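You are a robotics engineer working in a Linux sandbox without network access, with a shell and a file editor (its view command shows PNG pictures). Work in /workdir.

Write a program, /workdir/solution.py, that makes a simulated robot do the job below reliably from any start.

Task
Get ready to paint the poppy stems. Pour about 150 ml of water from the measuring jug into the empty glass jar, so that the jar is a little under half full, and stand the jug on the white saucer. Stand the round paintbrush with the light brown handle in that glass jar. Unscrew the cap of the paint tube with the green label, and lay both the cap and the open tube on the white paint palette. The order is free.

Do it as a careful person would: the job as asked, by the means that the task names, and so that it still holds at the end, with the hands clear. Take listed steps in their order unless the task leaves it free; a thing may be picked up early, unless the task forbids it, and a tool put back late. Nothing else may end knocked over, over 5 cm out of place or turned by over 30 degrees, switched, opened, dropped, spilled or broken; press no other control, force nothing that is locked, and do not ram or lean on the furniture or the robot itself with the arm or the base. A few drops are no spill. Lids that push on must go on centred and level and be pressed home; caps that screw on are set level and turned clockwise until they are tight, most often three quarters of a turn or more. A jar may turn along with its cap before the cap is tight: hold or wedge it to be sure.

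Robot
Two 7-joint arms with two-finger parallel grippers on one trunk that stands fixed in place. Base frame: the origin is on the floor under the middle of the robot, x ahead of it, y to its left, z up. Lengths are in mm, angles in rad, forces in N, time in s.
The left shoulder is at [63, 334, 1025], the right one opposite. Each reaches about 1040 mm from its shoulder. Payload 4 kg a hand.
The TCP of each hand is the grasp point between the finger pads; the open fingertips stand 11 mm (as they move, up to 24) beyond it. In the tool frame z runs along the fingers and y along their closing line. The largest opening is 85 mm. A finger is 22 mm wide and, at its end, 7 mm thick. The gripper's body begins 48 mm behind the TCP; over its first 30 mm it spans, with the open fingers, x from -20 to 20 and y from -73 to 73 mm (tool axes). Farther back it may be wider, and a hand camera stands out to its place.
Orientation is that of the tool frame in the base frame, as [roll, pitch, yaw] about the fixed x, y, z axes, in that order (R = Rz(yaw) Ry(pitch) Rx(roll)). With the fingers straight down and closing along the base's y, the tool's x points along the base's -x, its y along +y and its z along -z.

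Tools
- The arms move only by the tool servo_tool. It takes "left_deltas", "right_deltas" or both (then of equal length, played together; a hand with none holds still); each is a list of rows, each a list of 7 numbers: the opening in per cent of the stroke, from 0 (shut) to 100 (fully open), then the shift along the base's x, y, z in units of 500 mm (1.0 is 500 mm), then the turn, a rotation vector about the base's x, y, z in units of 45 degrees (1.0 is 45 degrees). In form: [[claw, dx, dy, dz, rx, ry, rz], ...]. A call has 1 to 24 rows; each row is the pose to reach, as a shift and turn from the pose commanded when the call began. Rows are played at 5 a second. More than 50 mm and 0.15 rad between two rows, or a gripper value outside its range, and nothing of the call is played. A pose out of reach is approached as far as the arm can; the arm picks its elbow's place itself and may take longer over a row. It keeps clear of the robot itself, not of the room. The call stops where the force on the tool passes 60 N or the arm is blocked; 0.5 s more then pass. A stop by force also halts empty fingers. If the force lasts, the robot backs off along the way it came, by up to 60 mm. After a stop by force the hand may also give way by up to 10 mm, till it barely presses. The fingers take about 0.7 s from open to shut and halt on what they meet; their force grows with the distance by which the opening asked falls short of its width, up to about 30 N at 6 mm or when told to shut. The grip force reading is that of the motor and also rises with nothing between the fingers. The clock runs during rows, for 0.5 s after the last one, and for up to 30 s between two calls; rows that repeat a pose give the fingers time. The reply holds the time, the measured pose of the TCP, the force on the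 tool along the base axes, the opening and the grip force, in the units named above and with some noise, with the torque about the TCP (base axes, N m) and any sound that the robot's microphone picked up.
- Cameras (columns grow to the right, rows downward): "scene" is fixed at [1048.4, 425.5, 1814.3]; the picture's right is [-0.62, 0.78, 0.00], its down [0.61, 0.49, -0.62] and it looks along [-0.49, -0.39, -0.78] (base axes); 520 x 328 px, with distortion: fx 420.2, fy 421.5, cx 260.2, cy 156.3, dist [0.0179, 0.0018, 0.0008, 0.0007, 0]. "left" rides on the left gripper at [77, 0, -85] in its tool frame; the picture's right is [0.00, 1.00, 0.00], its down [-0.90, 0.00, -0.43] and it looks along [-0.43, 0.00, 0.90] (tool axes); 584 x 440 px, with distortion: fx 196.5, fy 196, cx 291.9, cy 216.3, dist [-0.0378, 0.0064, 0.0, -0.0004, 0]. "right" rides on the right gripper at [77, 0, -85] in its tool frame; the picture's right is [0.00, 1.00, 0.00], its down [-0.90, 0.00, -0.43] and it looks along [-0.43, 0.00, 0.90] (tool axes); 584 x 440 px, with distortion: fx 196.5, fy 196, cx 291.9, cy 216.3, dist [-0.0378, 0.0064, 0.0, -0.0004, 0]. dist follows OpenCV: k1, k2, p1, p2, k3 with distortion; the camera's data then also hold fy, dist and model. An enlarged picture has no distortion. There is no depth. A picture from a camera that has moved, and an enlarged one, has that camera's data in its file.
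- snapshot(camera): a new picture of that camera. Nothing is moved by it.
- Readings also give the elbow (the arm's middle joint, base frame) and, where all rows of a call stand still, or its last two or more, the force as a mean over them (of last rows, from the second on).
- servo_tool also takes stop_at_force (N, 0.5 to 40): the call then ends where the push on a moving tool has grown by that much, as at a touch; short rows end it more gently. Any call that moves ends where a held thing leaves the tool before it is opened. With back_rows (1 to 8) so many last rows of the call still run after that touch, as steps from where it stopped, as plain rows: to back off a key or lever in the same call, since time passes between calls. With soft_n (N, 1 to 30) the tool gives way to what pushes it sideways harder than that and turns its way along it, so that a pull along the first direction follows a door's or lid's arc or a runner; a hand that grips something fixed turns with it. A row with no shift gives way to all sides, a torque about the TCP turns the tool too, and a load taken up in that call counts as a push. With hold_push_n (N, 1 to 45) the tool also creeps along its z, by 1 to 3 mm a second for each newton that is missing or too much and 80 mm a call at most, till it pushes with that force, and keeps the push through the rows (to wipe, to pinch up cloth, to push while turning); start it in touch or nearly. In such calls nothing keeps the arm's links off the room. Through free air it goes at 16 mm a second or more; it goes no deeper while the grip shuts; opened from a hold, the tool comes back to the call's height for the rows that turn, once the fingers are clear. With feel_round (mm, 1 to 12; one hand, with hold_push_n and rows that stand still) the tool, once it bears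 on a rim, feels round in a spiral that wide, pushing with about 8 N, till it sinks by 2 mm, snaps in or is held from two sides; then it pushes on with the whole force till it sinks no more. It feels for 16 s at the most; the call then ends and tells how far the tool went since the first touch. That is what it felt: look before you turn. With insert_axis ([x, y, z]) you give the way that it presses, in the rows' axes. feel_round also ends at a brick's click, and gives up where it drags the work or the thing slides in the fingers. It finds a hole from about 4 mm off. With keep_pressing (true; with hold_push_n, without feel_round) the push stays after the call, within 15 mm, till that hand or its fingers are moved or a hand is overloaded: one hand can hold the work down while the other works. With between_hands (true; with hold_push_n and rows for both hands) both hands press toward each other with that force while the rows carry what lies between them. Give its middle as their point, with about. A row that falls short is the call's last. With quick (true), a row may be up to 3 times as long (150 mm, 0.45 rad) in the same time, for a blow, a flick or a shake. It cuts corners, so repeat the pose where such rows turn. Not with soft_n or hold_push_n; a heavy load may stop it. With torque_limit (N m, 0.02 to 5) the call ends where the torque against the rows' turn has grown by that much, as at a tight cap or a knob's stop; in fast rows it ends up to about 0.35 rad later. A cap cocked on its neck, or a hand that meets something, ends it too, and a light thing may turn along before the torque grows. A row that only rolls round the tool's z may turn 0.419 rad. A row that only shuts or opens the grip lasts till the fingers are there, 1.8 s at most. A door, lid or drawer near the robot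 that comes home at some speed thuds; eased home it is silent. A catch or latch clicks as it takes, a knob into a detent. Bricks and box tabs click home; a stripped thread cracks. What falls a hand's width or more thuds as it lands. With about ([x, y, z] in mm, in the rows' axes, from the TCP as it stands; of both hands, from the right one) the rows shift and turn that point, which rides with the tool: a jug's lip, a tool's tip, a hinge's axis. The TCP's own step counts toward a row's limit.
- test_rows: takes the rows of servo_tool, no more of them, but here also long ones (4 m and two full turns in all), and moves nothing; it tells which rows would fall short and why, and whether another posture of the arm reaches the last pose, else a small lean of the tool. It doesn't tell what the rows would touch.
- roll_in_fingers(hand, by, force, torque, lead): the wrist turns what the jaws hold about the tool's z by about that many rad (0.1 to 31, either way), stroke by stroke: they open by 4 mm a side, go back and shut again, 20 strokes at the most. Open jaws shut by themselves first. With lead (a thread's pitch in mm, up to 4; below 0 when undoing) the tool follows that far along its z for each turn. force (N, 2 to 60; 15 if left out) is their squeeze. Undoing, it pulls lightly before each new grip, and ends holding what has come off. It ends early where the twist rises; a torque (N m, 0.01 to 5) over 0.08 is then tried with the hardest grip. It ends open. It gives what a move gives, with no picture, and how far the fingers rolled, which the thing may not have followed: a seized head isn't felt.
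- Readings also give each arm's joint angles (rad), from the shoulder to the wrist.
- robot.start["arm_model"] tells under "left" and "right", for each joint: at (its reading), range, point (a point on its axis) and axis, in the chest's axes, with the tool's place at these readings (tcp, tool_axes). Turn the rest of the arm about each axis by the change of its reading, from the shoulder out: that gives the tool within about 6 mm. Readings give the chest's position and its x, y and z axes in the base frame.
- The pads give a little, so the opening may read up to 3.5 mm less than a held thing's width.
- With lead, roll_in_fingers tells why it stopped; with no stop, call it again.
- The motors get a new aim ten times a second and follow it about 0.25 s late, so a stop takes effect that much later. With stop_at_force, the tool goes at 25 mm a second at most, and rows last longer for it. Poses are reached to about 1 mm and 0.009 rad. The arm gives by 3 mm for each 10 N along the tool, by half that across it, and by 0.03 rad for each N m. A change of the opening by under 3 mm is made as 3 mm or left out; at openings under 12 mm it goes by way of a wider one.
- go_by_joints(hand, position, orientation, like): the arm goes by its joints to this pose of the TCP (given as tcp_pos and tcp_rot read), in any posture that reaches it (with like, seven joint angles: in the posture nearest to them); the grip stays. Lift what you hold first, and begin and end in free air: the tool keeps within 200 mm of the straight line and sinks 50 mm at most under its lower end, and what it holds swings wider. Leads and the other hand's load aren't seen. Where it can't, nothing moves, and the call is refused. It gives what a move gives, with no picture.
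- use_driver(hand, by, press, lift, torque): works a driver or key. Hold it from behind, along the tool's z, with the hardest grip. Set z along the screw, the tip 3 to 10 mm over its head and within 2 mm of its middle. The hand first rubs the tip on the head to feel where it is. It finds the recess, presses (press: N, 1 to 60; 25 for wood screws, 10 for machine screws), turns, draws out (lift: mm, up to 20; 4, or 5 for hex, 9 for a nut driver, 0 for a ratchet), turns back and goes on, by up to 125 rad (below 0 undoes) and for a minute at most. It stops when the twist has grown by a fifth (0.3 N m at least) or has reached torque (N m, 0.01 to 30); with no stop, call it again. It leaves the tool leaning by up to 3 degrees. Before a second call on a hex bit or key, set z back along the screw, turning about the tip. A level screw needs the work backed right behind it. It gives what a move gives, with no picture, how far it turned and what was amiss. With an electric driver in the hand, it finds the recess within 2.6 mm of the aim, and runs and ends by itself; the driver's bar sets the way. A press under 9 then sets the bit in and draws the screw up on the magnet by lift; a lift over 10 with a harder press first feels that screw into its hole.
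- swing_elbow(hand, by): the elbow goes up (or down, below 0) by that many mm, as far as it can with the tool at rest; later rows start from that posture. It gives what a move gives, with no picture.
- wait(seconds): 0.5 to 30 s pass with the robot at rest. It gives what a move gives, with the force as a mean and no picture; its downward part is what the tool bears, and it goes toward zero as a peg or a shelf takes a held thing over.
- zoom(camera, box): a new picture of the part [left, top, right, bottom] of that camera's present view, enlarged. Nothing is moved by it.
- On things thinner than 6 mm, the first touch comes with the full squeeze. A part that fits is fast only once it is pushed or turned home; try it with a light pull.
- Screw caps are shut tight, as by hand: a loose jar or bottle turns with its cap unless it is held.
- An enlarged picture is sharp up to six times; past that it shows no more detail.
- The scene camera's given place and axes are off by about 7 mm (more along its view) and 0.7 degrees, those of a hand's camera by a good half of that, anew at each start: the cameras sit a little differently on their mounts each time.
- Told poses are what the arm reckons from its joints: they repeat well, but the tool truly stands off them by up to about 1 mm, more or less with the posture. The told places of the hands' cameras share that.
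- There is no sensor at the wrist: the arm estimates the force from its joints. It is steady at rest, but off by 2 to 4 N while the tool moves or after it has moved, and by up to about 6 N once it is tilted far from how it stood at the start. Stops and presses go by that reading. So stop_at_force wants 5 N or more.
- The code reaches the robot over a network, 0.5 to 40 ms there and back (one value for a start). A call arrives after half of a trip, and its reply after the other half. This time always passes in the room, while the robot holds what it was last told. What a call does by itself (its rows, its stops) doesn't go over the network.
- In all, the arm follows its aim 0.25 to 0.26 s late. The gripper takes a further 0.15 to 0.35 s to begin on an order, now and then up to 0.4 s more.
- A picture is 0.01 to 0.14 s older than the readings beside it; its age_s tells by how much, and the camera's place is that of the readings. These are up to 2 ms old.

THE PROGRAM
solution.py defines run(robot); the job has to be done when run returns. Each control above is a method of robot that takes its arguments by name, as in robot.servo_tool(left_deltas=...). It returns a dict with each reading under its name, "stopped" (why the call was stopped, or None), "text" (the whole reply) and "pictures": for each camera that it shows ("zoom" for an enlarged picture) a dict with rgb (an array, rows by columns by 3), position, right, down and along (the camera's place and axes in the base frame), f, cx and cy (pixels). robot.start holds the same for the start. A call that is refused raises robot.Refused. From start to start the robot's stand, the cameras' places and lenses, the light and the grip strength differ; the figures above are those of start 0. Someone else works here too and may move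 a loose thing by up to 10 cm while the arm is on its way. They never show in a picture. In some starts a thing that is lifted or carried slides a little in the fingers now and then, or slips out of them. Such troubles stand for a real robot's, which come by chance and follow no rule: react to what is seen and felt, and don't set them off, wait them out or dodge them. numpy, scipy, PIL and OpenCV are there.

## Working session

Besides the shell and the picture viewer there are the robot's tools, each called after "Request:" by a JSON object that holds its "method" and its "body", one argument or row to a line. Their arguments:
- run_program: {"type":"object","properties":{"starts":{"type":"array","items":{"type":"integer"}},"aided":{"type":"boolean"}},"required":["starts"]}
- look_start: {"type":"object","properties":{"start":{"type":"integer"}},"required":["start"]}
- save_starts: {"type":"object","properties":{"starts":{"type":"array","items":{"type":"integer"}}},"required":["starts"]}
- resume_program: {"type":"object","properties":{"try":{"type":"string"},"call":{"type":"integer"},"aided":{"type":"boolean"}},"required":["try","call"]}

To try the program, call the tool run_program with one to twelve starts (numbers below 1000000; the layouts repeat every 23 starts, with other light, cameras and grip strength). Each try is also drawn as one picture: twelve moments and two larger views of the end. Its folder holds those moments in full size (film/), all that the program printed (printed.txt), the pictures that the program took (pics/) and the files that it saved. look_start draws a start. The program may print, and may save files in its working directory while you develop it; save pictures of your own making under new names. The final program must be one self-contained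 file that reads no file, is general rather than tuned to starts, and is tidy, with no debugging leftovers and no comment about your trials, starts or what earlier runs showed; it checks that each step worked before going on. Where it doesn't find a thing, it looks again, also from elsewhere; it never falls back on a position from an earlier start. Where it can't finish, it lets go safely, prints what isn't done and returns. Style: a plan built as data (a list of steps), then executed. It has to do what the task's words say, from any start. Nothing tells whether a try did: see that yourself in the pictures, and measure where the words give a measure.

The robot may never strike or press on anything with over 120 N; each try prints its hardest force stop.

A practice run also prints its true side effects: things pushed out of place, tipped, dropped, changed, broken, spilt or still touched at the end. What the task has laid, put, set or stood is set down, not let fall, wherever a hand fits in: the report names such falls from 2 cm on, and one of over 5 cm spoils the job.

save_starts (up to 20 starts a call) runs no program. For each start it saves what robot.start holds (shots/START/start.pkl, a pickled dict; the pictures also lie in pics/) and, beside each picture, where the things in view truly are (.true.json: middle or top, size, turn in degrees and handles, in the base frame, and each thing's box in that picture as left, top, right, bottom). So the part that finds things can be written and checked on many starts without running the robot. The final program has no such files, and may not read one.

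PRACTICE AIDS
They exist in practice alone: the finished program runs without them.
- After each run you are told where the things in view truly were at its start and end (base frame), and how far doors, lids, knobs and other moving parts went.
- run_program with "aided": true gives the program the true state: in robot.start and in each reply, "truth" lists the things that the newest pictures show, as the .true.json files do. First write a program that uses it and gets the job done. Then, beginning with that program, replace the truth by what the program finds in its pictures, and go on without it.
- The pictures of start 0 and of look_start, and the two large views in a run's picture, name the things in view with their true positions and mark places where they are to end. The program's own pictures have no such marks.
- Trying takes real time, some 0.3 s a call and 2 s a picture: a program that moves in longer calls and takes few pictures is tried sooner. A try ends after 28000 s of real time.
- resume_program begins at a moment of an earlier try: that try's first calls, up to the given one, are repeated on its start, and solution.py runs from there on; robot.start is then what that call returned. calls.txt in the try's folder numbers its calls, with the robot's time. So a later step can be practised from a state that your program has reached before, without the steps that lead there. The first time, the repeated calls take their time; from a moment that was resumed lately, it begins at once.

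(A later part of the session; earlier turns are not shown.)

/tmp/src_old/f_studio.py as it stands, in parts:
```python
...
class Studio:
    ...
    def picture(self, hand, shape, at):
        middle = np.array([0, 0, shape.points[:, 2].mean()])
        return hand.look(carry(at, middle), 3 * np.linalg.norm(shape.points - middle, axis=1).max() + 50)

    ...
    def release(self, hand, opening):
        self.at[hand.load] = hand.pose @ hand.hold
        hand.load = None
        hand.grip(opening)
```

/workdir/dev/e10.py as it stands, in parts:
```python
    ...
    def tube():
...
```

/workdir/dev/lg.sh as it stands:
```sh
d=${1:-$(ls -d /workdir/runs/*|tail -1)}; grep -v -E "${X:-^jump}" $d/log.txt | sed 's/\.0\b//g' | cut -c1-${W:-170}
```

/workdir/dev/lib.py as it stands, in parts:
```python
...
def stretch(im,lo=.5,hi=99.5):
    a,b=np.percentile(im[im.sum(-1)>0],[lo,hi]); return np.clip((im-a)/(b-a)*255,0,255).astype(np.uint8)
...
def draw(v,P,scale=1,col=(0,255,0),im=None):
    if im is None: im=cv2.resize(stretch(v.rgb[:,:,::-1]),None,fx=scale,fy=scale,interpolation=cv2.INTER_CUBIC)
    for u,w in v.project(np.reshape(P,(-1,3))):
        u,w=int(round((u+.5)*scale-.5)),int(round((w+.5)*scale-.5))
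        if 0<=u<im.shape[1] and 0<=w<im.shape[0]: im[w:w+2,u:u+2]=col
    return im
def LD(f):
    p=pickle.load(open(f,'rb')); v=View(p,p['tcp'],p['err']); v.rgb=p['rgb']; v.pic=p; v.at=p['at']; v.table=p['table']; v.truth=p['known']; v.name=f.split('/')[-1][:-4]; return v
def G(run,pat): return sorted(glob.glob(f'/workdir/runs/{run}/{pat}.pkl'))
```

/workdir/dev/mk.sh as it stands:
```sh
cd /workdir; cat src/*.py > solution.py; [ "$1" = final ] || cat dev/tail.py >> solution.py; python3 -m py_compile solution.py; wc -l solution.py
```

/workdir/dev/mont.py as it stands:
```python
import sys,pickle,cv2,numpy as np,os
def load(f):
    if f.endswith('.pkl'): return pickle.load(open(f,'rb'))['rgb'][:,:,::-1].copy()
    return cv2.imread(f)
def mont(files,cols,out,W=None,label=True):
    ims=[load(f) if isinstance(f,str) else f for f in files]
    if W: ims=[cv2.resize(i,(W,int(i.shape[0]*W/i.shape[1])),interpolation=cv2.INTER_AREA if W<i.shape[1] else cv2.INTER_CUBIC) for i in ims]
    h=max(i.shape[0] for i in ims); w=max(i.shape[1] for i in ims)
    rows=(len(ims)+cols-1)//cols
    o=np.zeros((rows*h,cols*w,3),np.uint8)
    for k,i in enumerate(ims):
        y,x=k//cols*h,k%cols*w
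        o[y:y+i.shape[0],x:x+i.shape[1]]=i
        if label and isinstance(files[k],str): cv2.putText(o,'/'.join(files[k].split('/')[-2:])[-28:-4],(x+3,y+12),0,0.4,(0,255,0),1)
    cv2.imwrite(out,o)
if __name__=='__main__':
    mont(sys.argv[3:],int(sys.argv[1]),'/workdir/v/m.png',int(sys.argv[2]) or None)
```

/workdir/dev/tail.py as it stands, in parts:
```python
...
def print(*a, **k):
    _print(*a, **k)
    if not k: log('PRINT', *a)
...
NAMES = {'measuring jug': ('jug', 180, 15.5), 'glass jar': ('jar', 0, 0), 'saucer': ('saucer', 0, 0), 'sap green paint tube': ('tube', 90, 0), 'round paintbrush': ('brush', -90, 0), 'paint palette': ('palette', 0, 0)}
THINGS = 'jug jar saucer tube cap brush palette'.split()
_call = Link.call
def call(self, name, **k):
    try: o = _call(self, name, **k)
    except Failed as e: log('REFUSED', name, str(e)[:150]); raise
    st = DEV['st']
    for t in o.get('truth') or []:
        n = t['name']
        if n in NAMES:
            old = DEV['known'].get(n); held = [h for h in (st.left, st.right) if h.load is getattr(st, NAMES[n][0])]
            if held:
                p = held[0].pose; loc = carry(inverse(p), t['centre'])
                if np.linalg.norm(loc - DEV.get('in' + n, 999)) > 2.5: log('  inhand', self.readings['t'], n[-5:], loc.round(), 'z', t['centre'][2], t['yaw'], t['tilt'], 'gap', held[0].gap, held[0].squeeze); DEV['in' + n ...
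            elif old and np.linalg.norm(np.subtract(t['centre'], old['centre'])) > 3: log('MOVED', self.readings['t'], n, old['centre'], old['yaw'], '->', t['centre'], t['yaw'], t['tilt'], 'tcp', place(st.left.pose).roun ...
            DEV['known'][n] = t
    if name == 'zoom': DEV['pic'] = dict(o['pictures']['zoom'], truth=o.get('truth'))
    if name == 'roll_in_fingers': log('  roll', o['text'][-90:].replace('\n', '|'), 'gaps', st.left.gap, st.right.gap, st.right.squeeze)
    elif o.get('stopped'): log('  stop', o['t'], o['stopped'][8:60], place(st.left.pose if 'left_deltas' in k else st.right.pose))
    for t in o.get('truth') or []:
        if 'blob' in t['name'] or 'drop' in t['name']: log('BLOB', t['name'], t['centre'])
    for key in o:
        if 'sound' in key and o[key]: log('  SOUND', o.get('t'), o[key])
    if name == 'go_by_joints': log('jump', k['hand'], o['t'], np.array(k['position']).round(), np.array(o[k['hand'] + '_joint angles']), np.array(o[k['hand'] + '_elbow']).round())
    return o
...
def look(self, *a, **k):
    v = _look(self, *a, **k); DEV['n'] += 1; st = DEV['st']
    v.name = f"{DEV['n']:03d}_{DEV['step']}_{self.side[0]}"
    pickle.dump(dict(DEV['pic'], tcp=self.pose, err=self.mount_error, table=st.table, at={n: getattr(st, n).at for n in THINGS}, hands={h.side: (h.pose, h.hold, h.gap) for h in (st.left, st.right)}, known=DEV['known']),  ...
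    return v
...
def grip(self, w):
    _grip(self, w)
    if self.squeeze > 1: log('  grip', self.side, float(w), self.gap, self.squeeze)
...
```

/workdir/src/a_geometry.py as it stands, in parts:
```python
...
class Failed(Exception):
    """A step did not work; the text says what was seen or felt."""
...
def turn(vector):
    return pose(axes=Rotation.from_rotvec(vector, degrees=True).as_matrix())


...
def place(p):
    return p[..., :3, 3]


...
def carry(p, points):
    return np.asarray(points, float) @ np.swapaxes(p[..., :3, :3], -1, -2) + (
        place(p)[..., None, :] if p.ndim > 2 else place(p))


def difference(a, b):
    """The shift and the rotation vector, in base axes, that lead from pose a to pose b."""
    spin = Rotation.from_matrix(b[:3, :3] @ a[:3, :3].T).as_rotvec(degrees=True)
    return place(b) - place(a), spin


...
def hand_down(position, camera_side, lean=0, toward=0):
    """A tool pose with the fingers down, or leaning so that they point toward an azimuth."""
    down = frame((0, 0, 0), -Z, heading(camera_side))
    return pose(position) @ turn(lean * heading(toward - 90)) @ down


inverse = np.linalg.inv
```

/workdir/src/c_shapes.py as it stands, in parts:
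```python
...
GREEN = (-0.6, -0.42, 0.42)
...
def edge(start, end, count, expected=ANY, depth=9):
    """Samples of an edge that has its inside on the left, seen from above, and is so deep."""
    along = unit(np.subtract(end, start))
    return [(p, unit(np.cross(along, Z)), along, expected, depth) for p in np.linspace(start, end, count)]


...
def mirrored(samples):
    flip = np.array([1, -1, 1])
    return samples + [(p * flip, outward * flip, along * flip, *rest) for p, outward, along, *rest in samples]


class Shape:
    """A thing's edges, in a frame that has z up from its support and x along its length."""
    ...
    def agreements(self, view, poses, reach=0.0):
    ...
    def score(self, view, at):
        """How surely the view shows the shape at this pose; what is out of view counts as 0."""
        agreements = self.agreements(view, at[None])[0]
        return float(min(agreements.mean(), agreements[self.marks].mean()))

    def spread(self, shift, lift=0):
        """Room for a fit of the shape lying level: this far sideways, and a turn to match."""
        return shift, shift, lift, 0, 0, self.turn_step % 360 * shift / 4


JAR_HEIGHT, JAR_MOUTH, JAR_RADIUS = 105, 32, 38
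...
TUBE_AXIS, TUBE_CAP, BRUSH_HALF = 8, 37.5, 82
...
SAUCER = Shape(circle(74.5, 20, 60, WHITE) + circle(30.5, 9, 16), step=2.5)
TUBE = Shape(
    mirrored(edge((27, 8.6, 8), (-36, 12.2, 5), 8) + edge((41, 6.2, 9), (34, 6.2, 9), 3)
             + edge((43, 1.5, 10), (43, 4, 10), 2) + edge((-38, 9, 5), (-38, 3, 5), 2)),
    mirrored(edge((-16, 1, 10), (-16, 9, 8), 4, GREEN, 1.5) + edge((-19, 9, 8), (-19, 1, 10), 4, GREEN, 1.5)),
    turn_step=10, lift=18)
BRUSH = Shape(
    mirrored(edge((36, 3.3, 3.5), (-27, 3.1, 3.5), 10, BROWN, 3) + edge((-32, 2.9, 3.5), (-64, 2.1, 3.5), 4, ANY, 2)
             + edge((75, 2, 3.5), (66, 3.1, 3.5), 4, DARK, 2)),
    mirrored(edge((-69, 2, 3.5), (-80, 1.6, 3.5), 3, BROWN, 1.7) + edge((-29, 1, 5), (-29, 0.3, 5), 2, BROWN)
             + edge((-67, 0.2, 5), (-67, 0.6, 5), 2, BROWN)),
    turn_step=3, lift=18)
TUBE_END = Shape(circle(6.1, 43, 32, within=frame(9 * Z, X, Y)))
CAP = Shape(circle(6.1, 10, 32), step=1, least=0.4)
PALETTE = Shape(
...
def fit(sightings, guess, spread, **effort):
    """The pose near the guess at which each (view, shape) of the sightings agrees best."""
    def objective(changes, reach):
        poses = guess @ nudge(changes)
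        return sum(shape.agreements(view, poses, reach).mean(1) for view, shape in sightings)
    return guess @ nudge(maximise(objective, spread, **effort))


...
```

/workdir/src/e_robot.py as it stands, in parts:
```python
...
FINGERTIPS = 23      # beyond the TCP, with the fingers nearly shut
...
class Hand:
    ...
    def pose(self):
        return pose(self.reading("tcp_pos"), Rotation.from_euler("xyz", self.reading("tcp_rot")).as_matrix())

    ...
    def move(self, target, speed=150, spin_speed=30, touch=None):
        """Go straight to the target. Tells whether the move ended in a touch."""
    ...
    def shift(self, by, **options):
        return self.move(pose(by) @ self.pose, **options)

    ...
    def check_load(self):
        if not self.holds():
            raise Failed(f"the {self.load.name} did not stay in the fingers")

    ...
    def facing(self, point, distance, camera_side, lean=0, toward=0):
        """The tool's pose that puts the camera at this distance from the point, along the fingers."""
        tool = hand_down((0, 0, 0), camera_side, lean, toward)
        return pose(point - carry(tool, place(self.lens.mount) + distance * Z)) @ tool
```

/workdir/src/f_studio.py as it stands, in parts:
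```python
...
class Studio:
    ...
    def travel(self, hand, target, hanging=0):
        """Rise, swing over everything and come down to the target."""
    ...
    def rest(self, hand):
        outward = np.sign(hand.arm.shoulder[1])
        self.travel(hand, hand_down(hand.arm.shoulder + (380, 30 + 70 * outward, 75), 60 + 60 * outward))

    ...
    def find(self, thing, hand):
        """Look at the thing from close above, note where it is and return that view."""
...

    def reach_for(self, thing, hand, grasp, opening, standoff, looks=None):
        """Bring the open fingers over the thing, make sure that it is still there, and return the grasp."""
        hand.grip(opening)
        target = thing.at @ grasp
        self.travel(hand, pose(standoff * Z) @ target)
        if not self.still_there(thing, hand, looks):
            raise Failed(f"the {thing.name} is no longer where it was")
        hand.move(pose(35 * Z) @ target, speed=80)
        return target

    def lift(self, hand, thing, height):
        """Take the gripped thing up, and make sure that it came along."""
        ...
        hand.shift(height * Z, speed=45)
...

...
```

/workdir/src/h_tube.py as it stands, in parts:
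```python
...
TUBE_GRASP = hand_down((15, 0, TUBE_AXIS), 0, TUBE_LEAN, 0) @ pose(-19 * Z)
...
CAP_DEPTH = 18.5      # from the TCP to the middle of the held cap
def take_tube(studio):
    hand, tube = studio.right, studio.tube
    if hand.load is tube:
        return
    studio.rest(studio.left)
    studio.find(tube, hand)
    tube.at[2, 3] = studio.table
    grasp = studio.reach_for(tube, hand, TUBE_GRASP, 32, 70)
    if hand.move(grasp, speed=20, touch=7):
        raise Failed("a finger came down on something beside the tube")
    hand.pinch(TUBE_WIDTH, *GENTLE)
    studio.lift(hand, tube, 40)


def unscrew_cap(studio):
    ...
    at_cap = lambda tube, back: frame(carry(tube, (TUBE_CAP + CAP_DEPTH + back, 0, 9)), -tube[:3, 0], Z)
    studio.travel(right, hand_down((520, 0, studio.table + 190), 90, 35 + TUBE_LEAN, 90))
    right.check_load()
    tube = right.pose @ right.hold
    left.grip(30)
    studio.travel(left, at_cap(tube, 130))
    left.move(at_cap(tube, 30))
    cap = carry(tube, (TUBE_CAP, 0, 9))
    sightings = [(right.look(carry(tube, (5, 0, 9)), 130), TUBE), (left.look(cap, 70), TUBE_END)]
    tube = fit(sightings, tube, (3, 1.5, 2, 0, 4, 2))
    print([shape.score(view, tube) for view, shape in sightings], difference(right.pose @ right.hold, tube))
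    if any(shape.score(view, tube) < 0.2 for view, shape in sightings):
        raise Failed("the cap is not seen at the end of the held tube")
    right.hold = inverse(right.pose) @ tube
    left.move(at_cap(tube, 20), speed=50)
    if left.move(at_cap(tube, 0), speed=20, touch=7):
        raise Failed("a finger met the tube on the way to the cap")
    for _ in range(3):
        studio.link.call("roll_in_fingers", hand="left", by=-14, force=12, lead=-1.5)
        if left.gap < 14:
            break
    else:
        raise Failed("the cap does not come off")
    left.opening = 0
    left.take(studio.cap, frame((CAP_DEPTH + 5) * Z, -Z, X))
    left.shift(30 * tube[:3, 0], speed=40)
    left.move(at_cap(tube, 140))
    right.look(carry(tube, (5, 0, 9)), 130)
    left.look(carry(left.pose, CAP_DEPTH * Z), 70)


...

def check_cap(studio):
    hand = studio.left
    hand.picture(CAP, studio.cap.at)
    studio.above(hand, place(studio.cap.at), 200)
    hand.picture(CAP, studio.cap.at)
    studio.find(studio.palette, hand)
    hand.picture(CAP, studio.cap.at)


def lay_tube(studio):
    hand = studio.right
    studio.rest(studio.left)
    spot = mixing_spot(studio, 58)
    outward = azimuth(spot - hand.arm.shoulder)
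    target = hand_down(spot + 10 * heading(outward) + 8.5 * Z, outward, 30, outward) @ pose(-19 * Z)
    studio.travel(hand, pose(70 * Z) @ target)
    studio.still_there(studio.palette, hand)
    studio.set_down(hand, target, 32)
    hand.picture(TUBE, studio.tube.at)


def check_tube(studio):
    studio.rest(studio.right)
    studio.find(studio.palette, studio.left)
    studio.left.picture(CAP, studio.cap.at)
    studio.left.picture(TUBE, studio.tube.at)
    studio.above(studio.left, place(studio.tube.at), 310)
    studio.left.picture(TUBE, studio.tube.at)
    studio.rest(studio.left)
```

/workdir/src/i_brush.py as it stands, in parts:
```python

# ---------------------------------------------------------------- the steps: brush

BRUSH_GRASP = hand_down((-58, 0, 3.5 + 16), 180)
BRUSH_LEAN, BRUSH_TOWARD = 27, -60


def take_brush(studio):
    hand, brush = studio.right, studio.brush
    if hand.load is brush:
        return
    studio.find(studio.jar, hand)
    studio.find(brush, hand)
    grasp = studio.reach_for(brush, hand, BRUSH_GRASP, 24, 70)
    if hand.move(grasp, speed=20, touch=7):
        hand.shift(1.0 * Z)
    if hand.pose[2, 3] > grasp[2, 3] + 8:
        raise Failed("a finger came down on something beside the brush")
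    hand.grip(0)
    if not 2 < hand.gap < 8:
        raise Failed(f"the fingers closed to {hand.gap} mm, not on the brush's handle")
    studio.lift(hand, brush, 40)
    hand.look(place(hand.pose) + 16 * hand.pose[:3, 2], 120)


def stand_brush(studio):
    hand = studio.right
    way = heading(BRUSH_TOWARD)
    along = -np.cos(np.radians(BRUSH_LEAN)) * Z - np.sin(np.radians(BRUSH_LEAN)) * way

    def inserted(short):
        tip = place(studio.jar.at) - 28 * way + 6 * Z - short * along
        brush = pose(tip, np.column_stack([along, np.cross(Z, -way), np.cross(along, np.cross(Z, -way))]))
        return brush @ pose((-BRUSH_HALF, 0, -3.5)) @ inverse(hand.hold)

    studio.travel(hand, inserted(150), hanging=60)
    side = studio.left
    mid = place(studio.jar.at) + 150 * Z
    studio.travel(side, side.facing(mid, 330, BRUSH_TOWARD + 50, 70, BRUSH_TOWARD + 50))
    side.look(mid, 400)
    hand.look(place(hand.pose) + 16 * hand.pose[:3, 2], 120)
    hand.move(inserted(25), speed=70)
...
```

```bash
cd /workdir && for d in $(ls -d runs/*|tail -2); do echo == $d; bash dev/lg.sh $d; done
```

```text
== runs/032_start11
look_round 0 cpu 0
take_tube 72.4 cpu 30
  see 010_take_tube_r paint tube True 0.7 shift 1.1 err [-0.  -0.2  3.3] 0.1
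  see 011_take_tube_r paint tube True 0.69 shift 0.5 err [ 0.4 -0.5  3.9] 0.3
  pinch 1.5 19.6 4.5
  inhand 122.2  tube [-16, 0, 20] z 794 2 87 gap 19.6 4.6
unscrew_cap 122.2 cpu 31
PRINT [0.5389219522476196, 0.6271333694458008] (array([ 0.23349882,  0.33183204, -1.12750143]), array([-2.90103464, -1.34212045,  1.90271801]))
  roll ]|fingers rolled: -11.345|strokes: 4|stopped: it has come off its thread and is still held gaps 12.6 19.6 3.8
take_cap 195.4 cpu 31
lay_cap 195.4 cpu 31
  see 016_lay_cap_l palette True 0.45 shift 2.2 err [ 1.9 -0.9  1.4] -0
  see 017_lay_cap_l palette True 0.23 shift 2.4 err [3.3 1.1 1.4] 0.1
  stop 214.2 in row 8 (left hand): the force on the tool changed  [520.4, 404.8, 785.3]
check_cap 218.5 cpu 32
  see 020_check_cap_l palette True 0.45 shift 0.5 err [ 1.7 -1.3  1.4] 0
take_tube 226.2 cpu 32
lay_tube 226.2 cpu 32
  inhand 240.2  tube [-18, -2, 18] z 942 -32 80 gap 19.6 4
  see 022_lay_tube_r palette True 0.36 shift 5.5 err [6.  2.1 1.4] -0.4
  inhand 246.3  tube [-16, -2, 14] z 768 -33 87 gap 19.6 3.9
  stop 246.3 in row 10 (right hand): the force on the tool change [530.4, 313.2, 788.4]
check_tube 250.6 cpu 33
  see 024_check_tube_l palette True 0.46 shift 0.4 err [ 2.  -1.1  1.4] 0
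take_brush 269.8 cpu 33
  see 028_take_brush_r glass jar True 0.78 shift 0.4 err [1.4 0.3 1.4] 0
  see 029_take_brush_r paintbrush True 0.73 shift 0.4 err [ 0.5 -0.6 21. ] -0
  see 030_take_brush_r paintbrush True 0.73 shift 1.6 err [-1.1 -0.6 20.5] -0.1
  grip right 0 4.8 38.2
  inhand 291.4 brush [-57, 0, 21] z 810 168 90 gap 4.8 38.5
stand_brush 291.4 cpu 34
  inhand 297.2 brush [-56, -2, 20] z 968 -150 27 gap 4.8 38.3
MOVED 312.2 round paintbrush [599, -171, 830] -150 -> [595, -169, 825] -142 32 tcp [338, -117, 912] [602, -178, 889]
check_brush 321.8 cpu 34
  see 035_check_brush_r glass jar True 0.76 shift 0.9 err [1.1 0.9 1.4] 0
clear_hands 332.4 cpu 35
PRINT All done.
== runs/032_start4
look_round 0 cpu 0
take_tube 72.1 cpu 31
  see 010_take_tube_r paint tube True 0.71 shift 1 err [ 1.1 -1.7  4. ] 0.2
  see 011_take_tube_r paint tube True 0.71 shift 0.7 err [ 1.7 -1.7  4.2] 0.4
  pinch 1.5 19.9 3.2
  inhand 122.6  tube [-15, -1, 16] z 796 2 87 gap 19.9 2.6
unscrew_cap 122.6 cpu 32
PRINT [0.6424611806869507, 0.6284021139144897] (array([ 0.75115064, -0.48870317,  0.74341397]), array([-2.04258294, -1.01365719,  1.40934926]))
  roll ]|fingers rolled: -11.345|strokes: 4|stopped: it has come off its thread and is still held gaps 12.5 19.9 2.5
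take_cap 195.4 cpu 32
lay_cap 195.4 cpu 32
  see 016_lay_cap_l palette True 0.41 shift 2.1 err [ 2.5 -0.1  0.4] -0.3
  see 017_lay_cap_l palette True 0.23 shift 2.1 err [1.4 1.6 0.4] -0.1
  stop 214.2 in row 9 (left hand): the force on the tool changed  [521.4, 354.2, 785.1]
check_cap 218.7 cpu 33
  see 020_check_cap_l palette True 0.41 shift 0.4 err [ 2.1 -0.3  0.4] -0.3
take_tube 226.6 cpu 33
lay_tube 226.6 cpu 33
  inhand 240.5  tube [-16, 2, 15] z 944 -35 81 gap 19.9 2.8
  see 022_lay_tube_r palette True 0.32 shift 1.1 err [ 1.  -0.   0.4] -0.4
  stop 246.4 in row 9 (right hand): the force on the tool changed [531.1, 263.1, 788.8]
check_tube 250.8 cpu 34
  see 024_check_tube_l palette True 0.42 shift 1 err [2.3 0.1 0.4] -0.2
take_brush 270.1 cpu 34
  see 028_take_brush_r glass jar True 0.79 shift 0.9 err [0.5 1.1 0.4] 0
  see 029_take_brush_r paintbrush True 0.73 shift 0.3 err [ 1.9 -1.2 22. ] -0
  see 030_take_brush_r paintbrush True 0.73 shift 1.7 err [ 0.5 -0.2 21. ] 0
  grip right 0 4.7 23.1
  inhand 292.5 brush [-55, 1, 23] z 809 168 90 gap 4.7 23.2
stand_brush 292.5 cpu 35
  inhand 311.1 brush [-57, 1, 21] z 827 -150 29 gap 4.7 23.4
MOVED 312.8 round paintbrush [597, -222, 827] -150 -> [594, -220, 825] -142 32 tcp [339, -165, 913] [601, -228, 888]
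check_brush 322.5 cpu 36
  see 035_check_brush_r glass jar True 0.76 shift 1.2 err [0.2 1.1 0.4] 0
clear_hands 332.9 cpu 36
PRINT All done.
```

View /workdir/runs/032_start11/film.png

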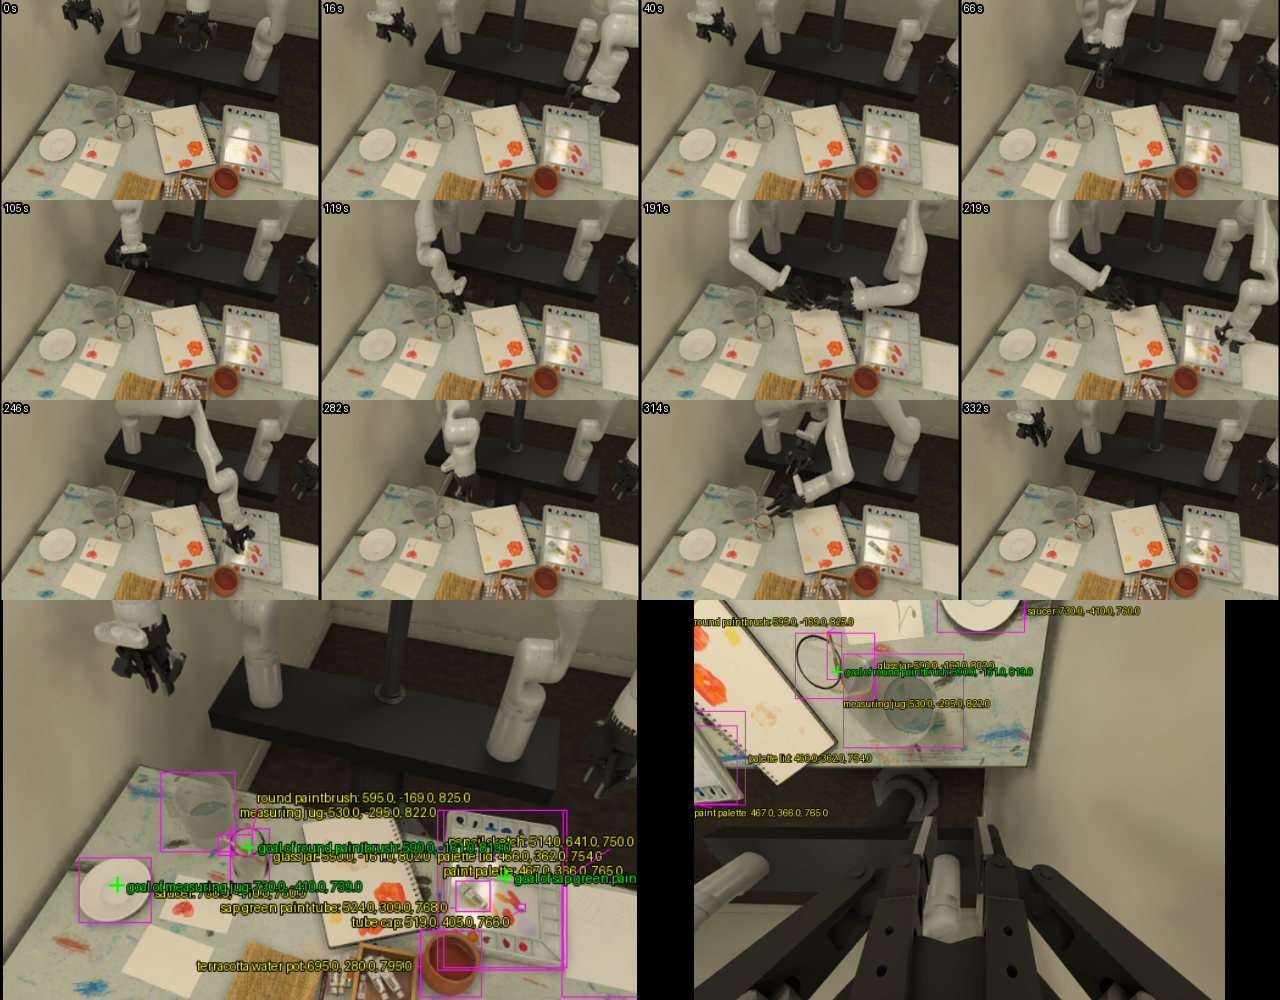

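```bash
cd /workdir && cat >> dev/lib.py <<'EOF'
def sheet(files,cols=4,w=440,out='/workdir/v/m.png',f=None):
    ims=[]
    for x in files:
        v=LD(x); im=f(v) if f else stretch(v.rgb[:,:,::-1])
        im=cv2.resize(im,(w,int(w*.753)),interpolation=cv2.INTER_AREA); cv2.putText(im,x.split('/')[-2][4:]+' '+v.name,(3,12),0,.42,(0,0,255),1); ims.append(im)
    while len(ims)%cols: ims.append(ims[0]*0)
    cv2.imwrite(out,np.vstack([np.hstack(ims[i:i+cols]) for i in range(0,len(ims),cols)]))
EOF
python3 -c "
exec(open('dev/lib.py').read())
fs=G('032_start11','*'); sheet([f for f in fs if int(f.split('/')[-1][:3]) in (14,15,17,18,19,21,22,23,26,27,31,32,33,34,35,12)])"
```

```text
(no output)
```

View /workdir/v/m.png

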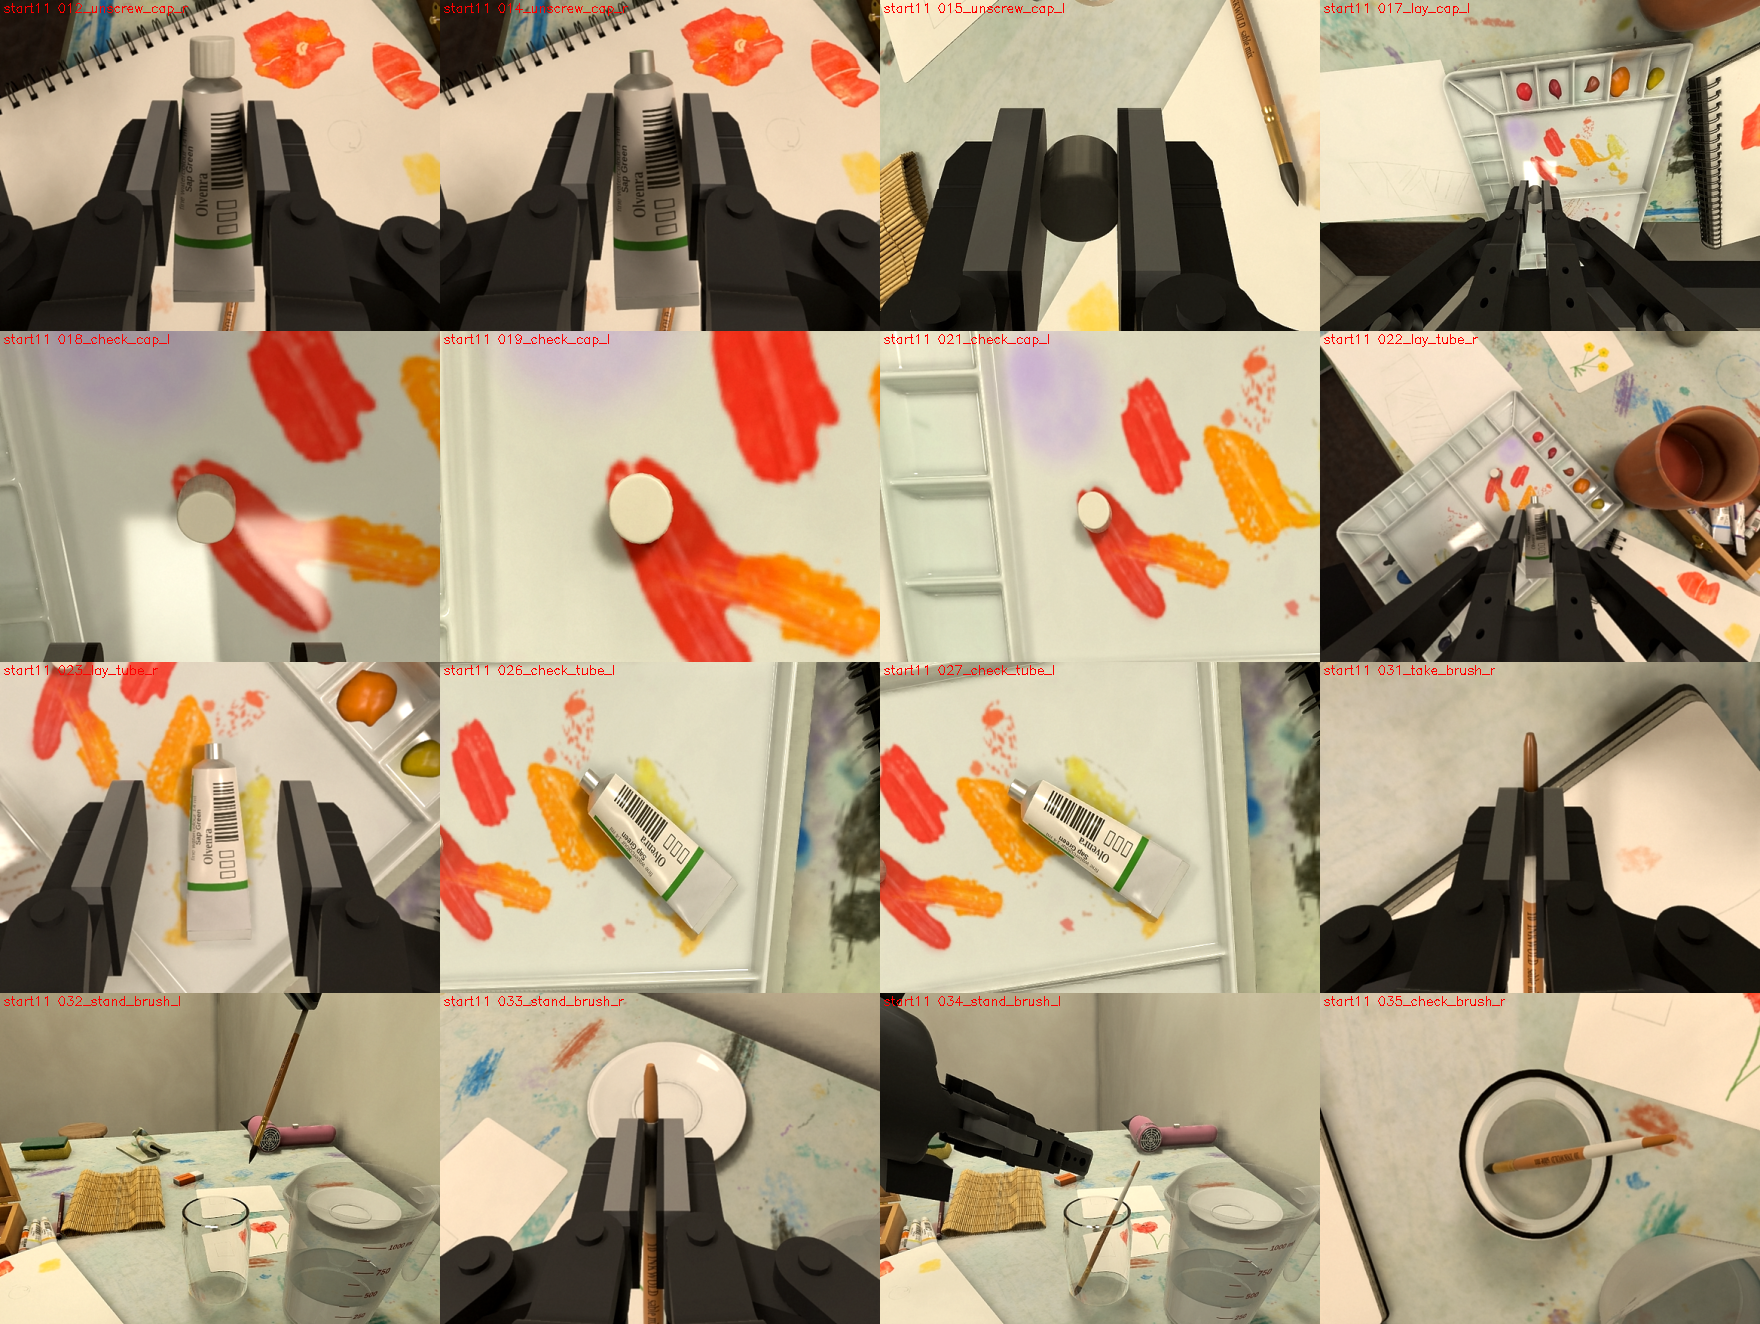

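```bash
cd /workdir && cat > dev/t1.py <<'EOF'
exec(open('dev/lib.py').read())
BODY=edge((27, 8.6, 8), (-36, 12.2, 5), 8) + edge((-38, 9, 5), (-38, 3, 5), 2)
MARK=mirrored(edge((-16, 1, 10), (-16, 9, 8), 4, GREEN, 1.5) + edge((-19, 9, 8), (-19, 1, 10), 4, GREEN, 1.5))
OPEN=Shape(mirrored(BODY+edge((37.5,3.4,9),(33,3.4,9),2,depth=3)),MARK,turn_step=10,lift=18)
ims=[]
for r in ('032_start11','032_start4'):
    for f in G(r,'02[367]*')+G(r,'014*'):
        v=LD(f); at=v.at['tube'] if '014' not in f else v.hands['right'][0]@v.hands['right'][1] if hasattr(v,'hands') else v.pic['hands']['right'][0]@v.pic['hands']['right'][1]
        g=fit([(v,OPEN)],at,OPEN.spread(4,4)); print(v.name,'open',round(OPEN.score(v,g),2),'capped',round(TUBE.score(v,g),2),difference(at,g))
        ims.append(cv2.resize(draw(v,carry(g,OPEN.points)),(440,331)))
    for f in G(r,'01[689]*')+G(r,'02[015]*'):
        v=LD(f); at=LD(G(r,'021*')[0]).at['cap']
        g=fit([(v,CAP)],at,CAP.spread(4,1)); print(v.name,'cap',round(CAP.score(v,g),2),difference(at,g)[0])
cv2.imwrite('v/m.png',np.vstack([np.hstack(ims[:4]),np.hstack(ims[4:])]))
EOF
python3 dev/t1.py
```

```text
023_lay_tube_r open 0.65 capped 0.47 (array([-0.18, -2.89,  6.26]), array([ 0.02,  0.02, -0.22]))
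026_check_tube_l open 0.68 capped 0.52 (array([-3.36,  0.33,  3.63]), array([-0.09, -0.13,  1.27]))
027_check_tube_l open 0.67 capped 0.53 (array([-3.89,  0.67,  5.23]), array([-0.02, -0.03,  0.26]))
014_unscrew_cap_r open 0.7 capped 0.58 (array([ 1.25, -2.46,  1.48]), array([-0.  , -0.53,  0.83]))
016_lay_cap_l cap 0.4 [-0.16  2.2   3.3 ]
018_check_cap_l cap 0.76 [-3.8   0.14 -3.07]
019_check_cap_l cap 0.87 [-3.    0.41 -4.74]
020_check_cap_l cap 0.44 [-0.8   1.95  4.27]
021_check_cap_l cap 0.78 [-2.59  0.7  -4.13]
025_check_tube_l cap 0.77 [-2.79  0.4  -2.92]
023_lay_tube_r open 0.65 capped 0.56 (array([ 0.28, -0.96,  5.  ]), array([-0.09, -0.11,  0.97]))
026_check_tube_l open 0.66 capped 0.57 (array([-1.85, -0.99,  5.75]), array([-0.27, -0.31,  2.8 ]))
027_check_tube_l open 0.66 capped 0.56 (array([-0.68, -1.44,  2.06]), array([-0.11, -0.13,  1.16]))
014_unscrew_cap_r open 0.69 capped 0.54 (array([ 0.56, -2.96,  8.68]), array([-0.01, -0.72,  1.09]))
016_lay_cap_l cap 0.38 [0.48 1.2  3.62]
018_check_cap_l cap 0.79 [-0.38  0.34 -3.53]
019_check_cap_l cap 0.77 [ 0.78  0.1  -2.93]
020_check_cap_l cap 0.42 [ 2.04  0.4  -5.91]
021_check_cap_l cap 0.68 [ 1.66 -0.03 -4.95]
025_check_tube_l cap 0.71 [ 2.31  1.21 -7.5 ]
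```

View /workdir/v/m.png

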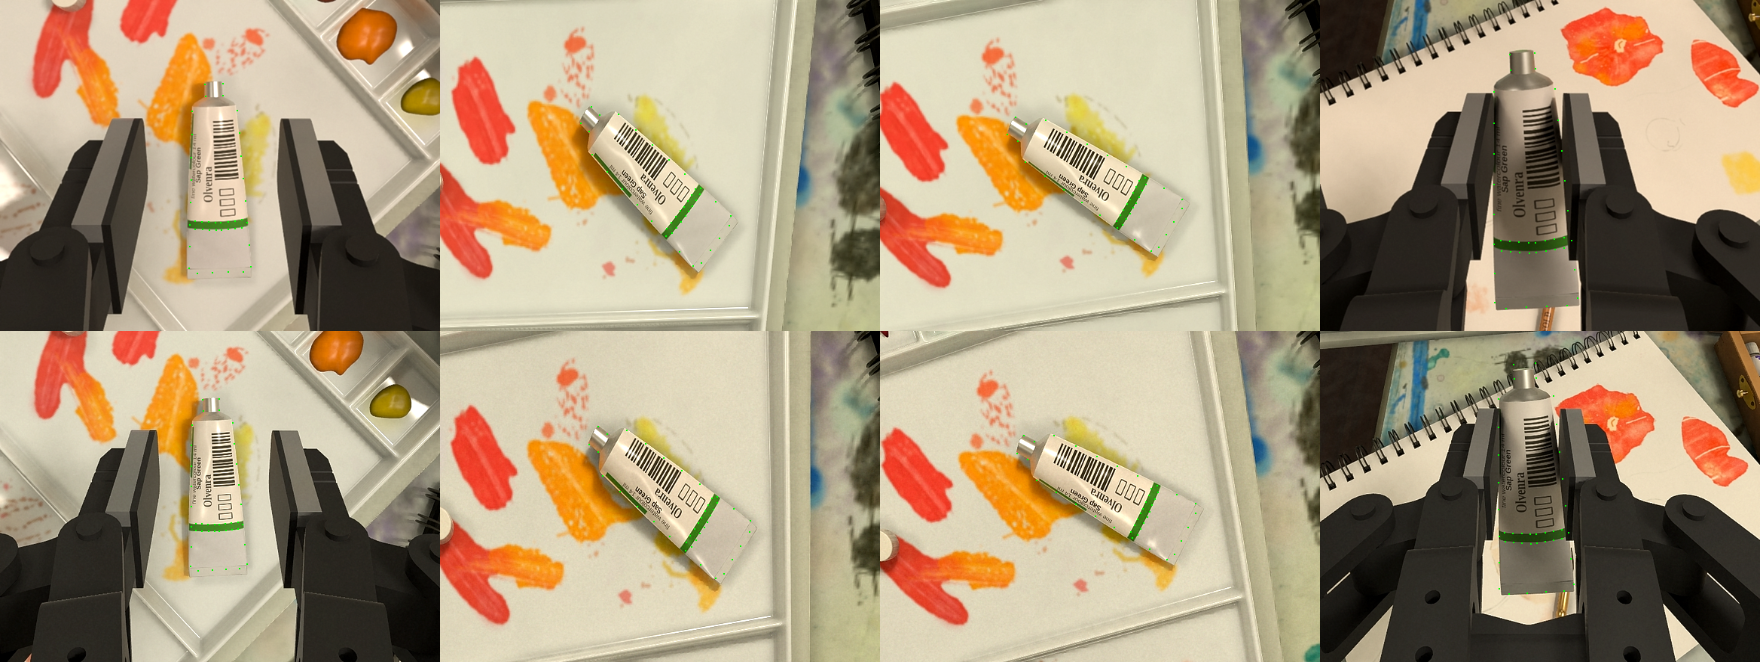

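```bash
cd /workdir && cat > dev/ed.py <<'EOF'
def sub(f,a,b,n=1):
    f='/workdir/src/'+f if '/' not in f else f
    s=open(f).read(); assert a in s,(f,a); open(f,'w').write(s.replace(a,b,n))
def between(f,a,b,new):
    f='/workdir/src/'+f if '/' not in f else f
    s=open(f).read(); i=s.index(a); j=s.index(b,i+1) if b else len(s); open(f,'w').write(s[:i]+new+s[j:])
EOF
python3 - <<'EOF'
exec(open('/workdir/dev/ed.py').read())
between('c_shapes.py','TUBE = Shape(','BRUSH = Shape(','''TUBE_BODY = edge((27, 8.6, 8), (-36, 12.2, 5), 8) + edge((-38, 9, 5), (-38, 3, 5), 2)
TUBE_BAND = mirrored(edge((-16, 1, 10), (-16, 9, 8), 4, GREEN, 1.5) + edge((-19, 9, 8), (-19, 1, 10), 4, GREEN, 1.5))
TUBE = Shape(mirrored(TUBE_BODY + edge((41, 6.2, 9), (34, 6.2, 9), 3) + edge((43, 1.5, 10), (43, 4, 10), 2)),
             TUBE_BAND, turn_step=10, lift=18)
OPEN_TUBE = Shape(mirrored(TUBE_BODY + edge((37.5, 3.4, 9), (33, 3.4, 9), 2, depth=3)),
                  TUBE_BAND, turn_step=10, lift=18)
''')
sub('c_shapes.py','step=1, least=0.4)','step=1, least=0.55, lift=12, distance=250)')
sub('f_studio.py','''    def reach_for(''','''    def feel_down(self, hand, thing, grasp, leeway=8):
        """Lower the open fingers round a flat thing till they touch its support, then ease off."""
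        target = thing.at @ grasp
        if hand.move(pose(leeway * Z) @ target, speed=25, touch=7):
            raise Failed(f"a finger came down on something beside the {thing.name}")
        if not hand.move(pose(-leeway * Z) @ target, speed=10, touch=6):
            raise Failed(f"no support was felt under the {thing.name}")
        hand.shift(1.2 * Z)
        thing.at = hand.pose @ inverse(grasp)

    def reach_for(''')
between('h_tube.py','    tube.at[2, 3] = studio.table','    hand.pinch','''    studio.reach_for(tube, hand, TUBE_GRASP, 32, 70)
    studio.feel_down(hand, tube, TUBE_GRASP)
''')
sub('h_tube.py','''    left.opening = 0
''','''    left.opening, studio.tube.shape = 0, OPEN_TUBE
''')
sub('h_tube.py','''    right.look(carry(tube, (5, 0, 9)), 130)
    left.look(carry(left.pose, CAP_DEPTH * Z), 70)
''','')
between('h_tube.py','def check_cap','def lay_tube','''def check_on_palette(studio, thing):
    studio.find(thing, studio.left)
    across, along, _ = carry(inverse(studio.palette.at), place(thing.at))
    if abs(across) > 100 or abs(along) > 140:
        raise Failed(f"the {thing.name} does not lie on the palette")


def check_cap(studio):
    check_on_palette(studio, studio.cap)


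''')
between('h_tube.py','    hand.picture(TUBE, studio.tube.at)',None,'''

def check_tube(studio):
    studio.rest(studio.right)
    check_on_palette(studio, studio.tube)
''')
open('/workdir/src/i_brush.py','w').write('''

# ---------------------------------------------------------------- the steps: brush

BRUSH_GRASP = hand_down((-58, 0, FINGERTIPS + 1), 180)
BRUSH_LEAN, BRUSH_TOWARD = 27, -60


def take_brush(studio):
    hand, brush = studio.right, studio.brush
    if hand.load is brush:
        return
    studio.rest(studio.left)
    studio.find(studio.jar, hand)
    studio.find(brush, hand)
    studio.reach_for(brush, hand, BRUSH_GRASP, 24, 70)
    studio.feel_down(hand, brush, BRUSH_GRASP, 11)
    hand.grip(0)
    if not 2 < hand.gap < 8:
        raise Failed(f"the fingers closed to {hand.gap} mm, not on the brush's handle")
    studio.lift(hand, brush, 40)
    hand.look(place(hand.pose) + 16 * hand.pose[:3, 2], 120)


def leaning(studio, toward, lean, tip):
    """The brush's pose over or in the jar; the tip is given by how far back and how high it is."""
    return (pose(place(studio.jar.at)) @ turn(np.multiply.outer(toward + 180, Z)) @ pose((tip[0], 0, tip[1]))
            @ turn((90 - lean) * Y) @ pose((-BRUSH_HALF, 0, -3.5)))


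def stand_brush(studio):
    hand = studio.right
    holding = lambda *tip: leaning(studio, BRUSH_TOWARD, BRUSH_LEAN, tip) @ inverse(hand.hold)
    studio.travel(hand, holding(0, JAR_HEIGHT + 25), hanging=60)
    hand.check_load()
    side = studio.left
    mid = place(studio.jar.at) + 150 * Z
    studio.travel(side, side.facing(mid, 330, BRUSH_TOWARD + 50, 70, BRUSH_TOWARD + 50))
    side.look(mid, 400)
    hand.look(place(hand.pose) + 16 * hand.pose[:3, 2], 120)
    hand.move(holding(8, 75), speed=50)
    hand.move(holding(22, 20), speed=50)
    hand.move(holding(29, 5), speed=15, touch=6)
    hand.release(26)
    hand.shift(-70 * hand.pose[:3, 2], speed=70)
    side.look(mid, 400)
    studio.rest(side)


def check_brush(studio):
    hand = studio.right
    studio.find(studio.jar, hand)
    view = hand.look(place(studio.jar.at) + JAR_HEIGHT * Z, 200)
    tried = leaning(studio, np.arange(0, 360, 2), 32, (31, 5))
    found = fit([(view, BRUSH)], tried[BRUSH.agreements(view, tried, 2.5).mean(1).argmax()], (2, 3, 2, 0, 2, 3))
    print("brush", BRUSH.score(view, found), place(found))
    if BRUSH.score(view, found) < 0.3:
        raise Failed("the brush is not seen in the jar")
''')
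sub('/workdir/dev/tail.py',"THINGS = ","NAMES['tube cap'] = ('cap', 0, 0)\nTHINGS = ")
sub('/workdir/dev/tail.py',"        if n in NAMES:\n","        if n == 'tube cap' and t['centre'][0] > 700 and abs(t['centre'][1] - 110) < 110: continue\n        if n in NAMES:\n")
sub('/workdir/dev/tail.py',"elif old and np","elif old and (n != 'tube cap' or st.cap.at is not None) and np")
EOF
bash dev/mk.sh
```

```text
1279 solution.py
```

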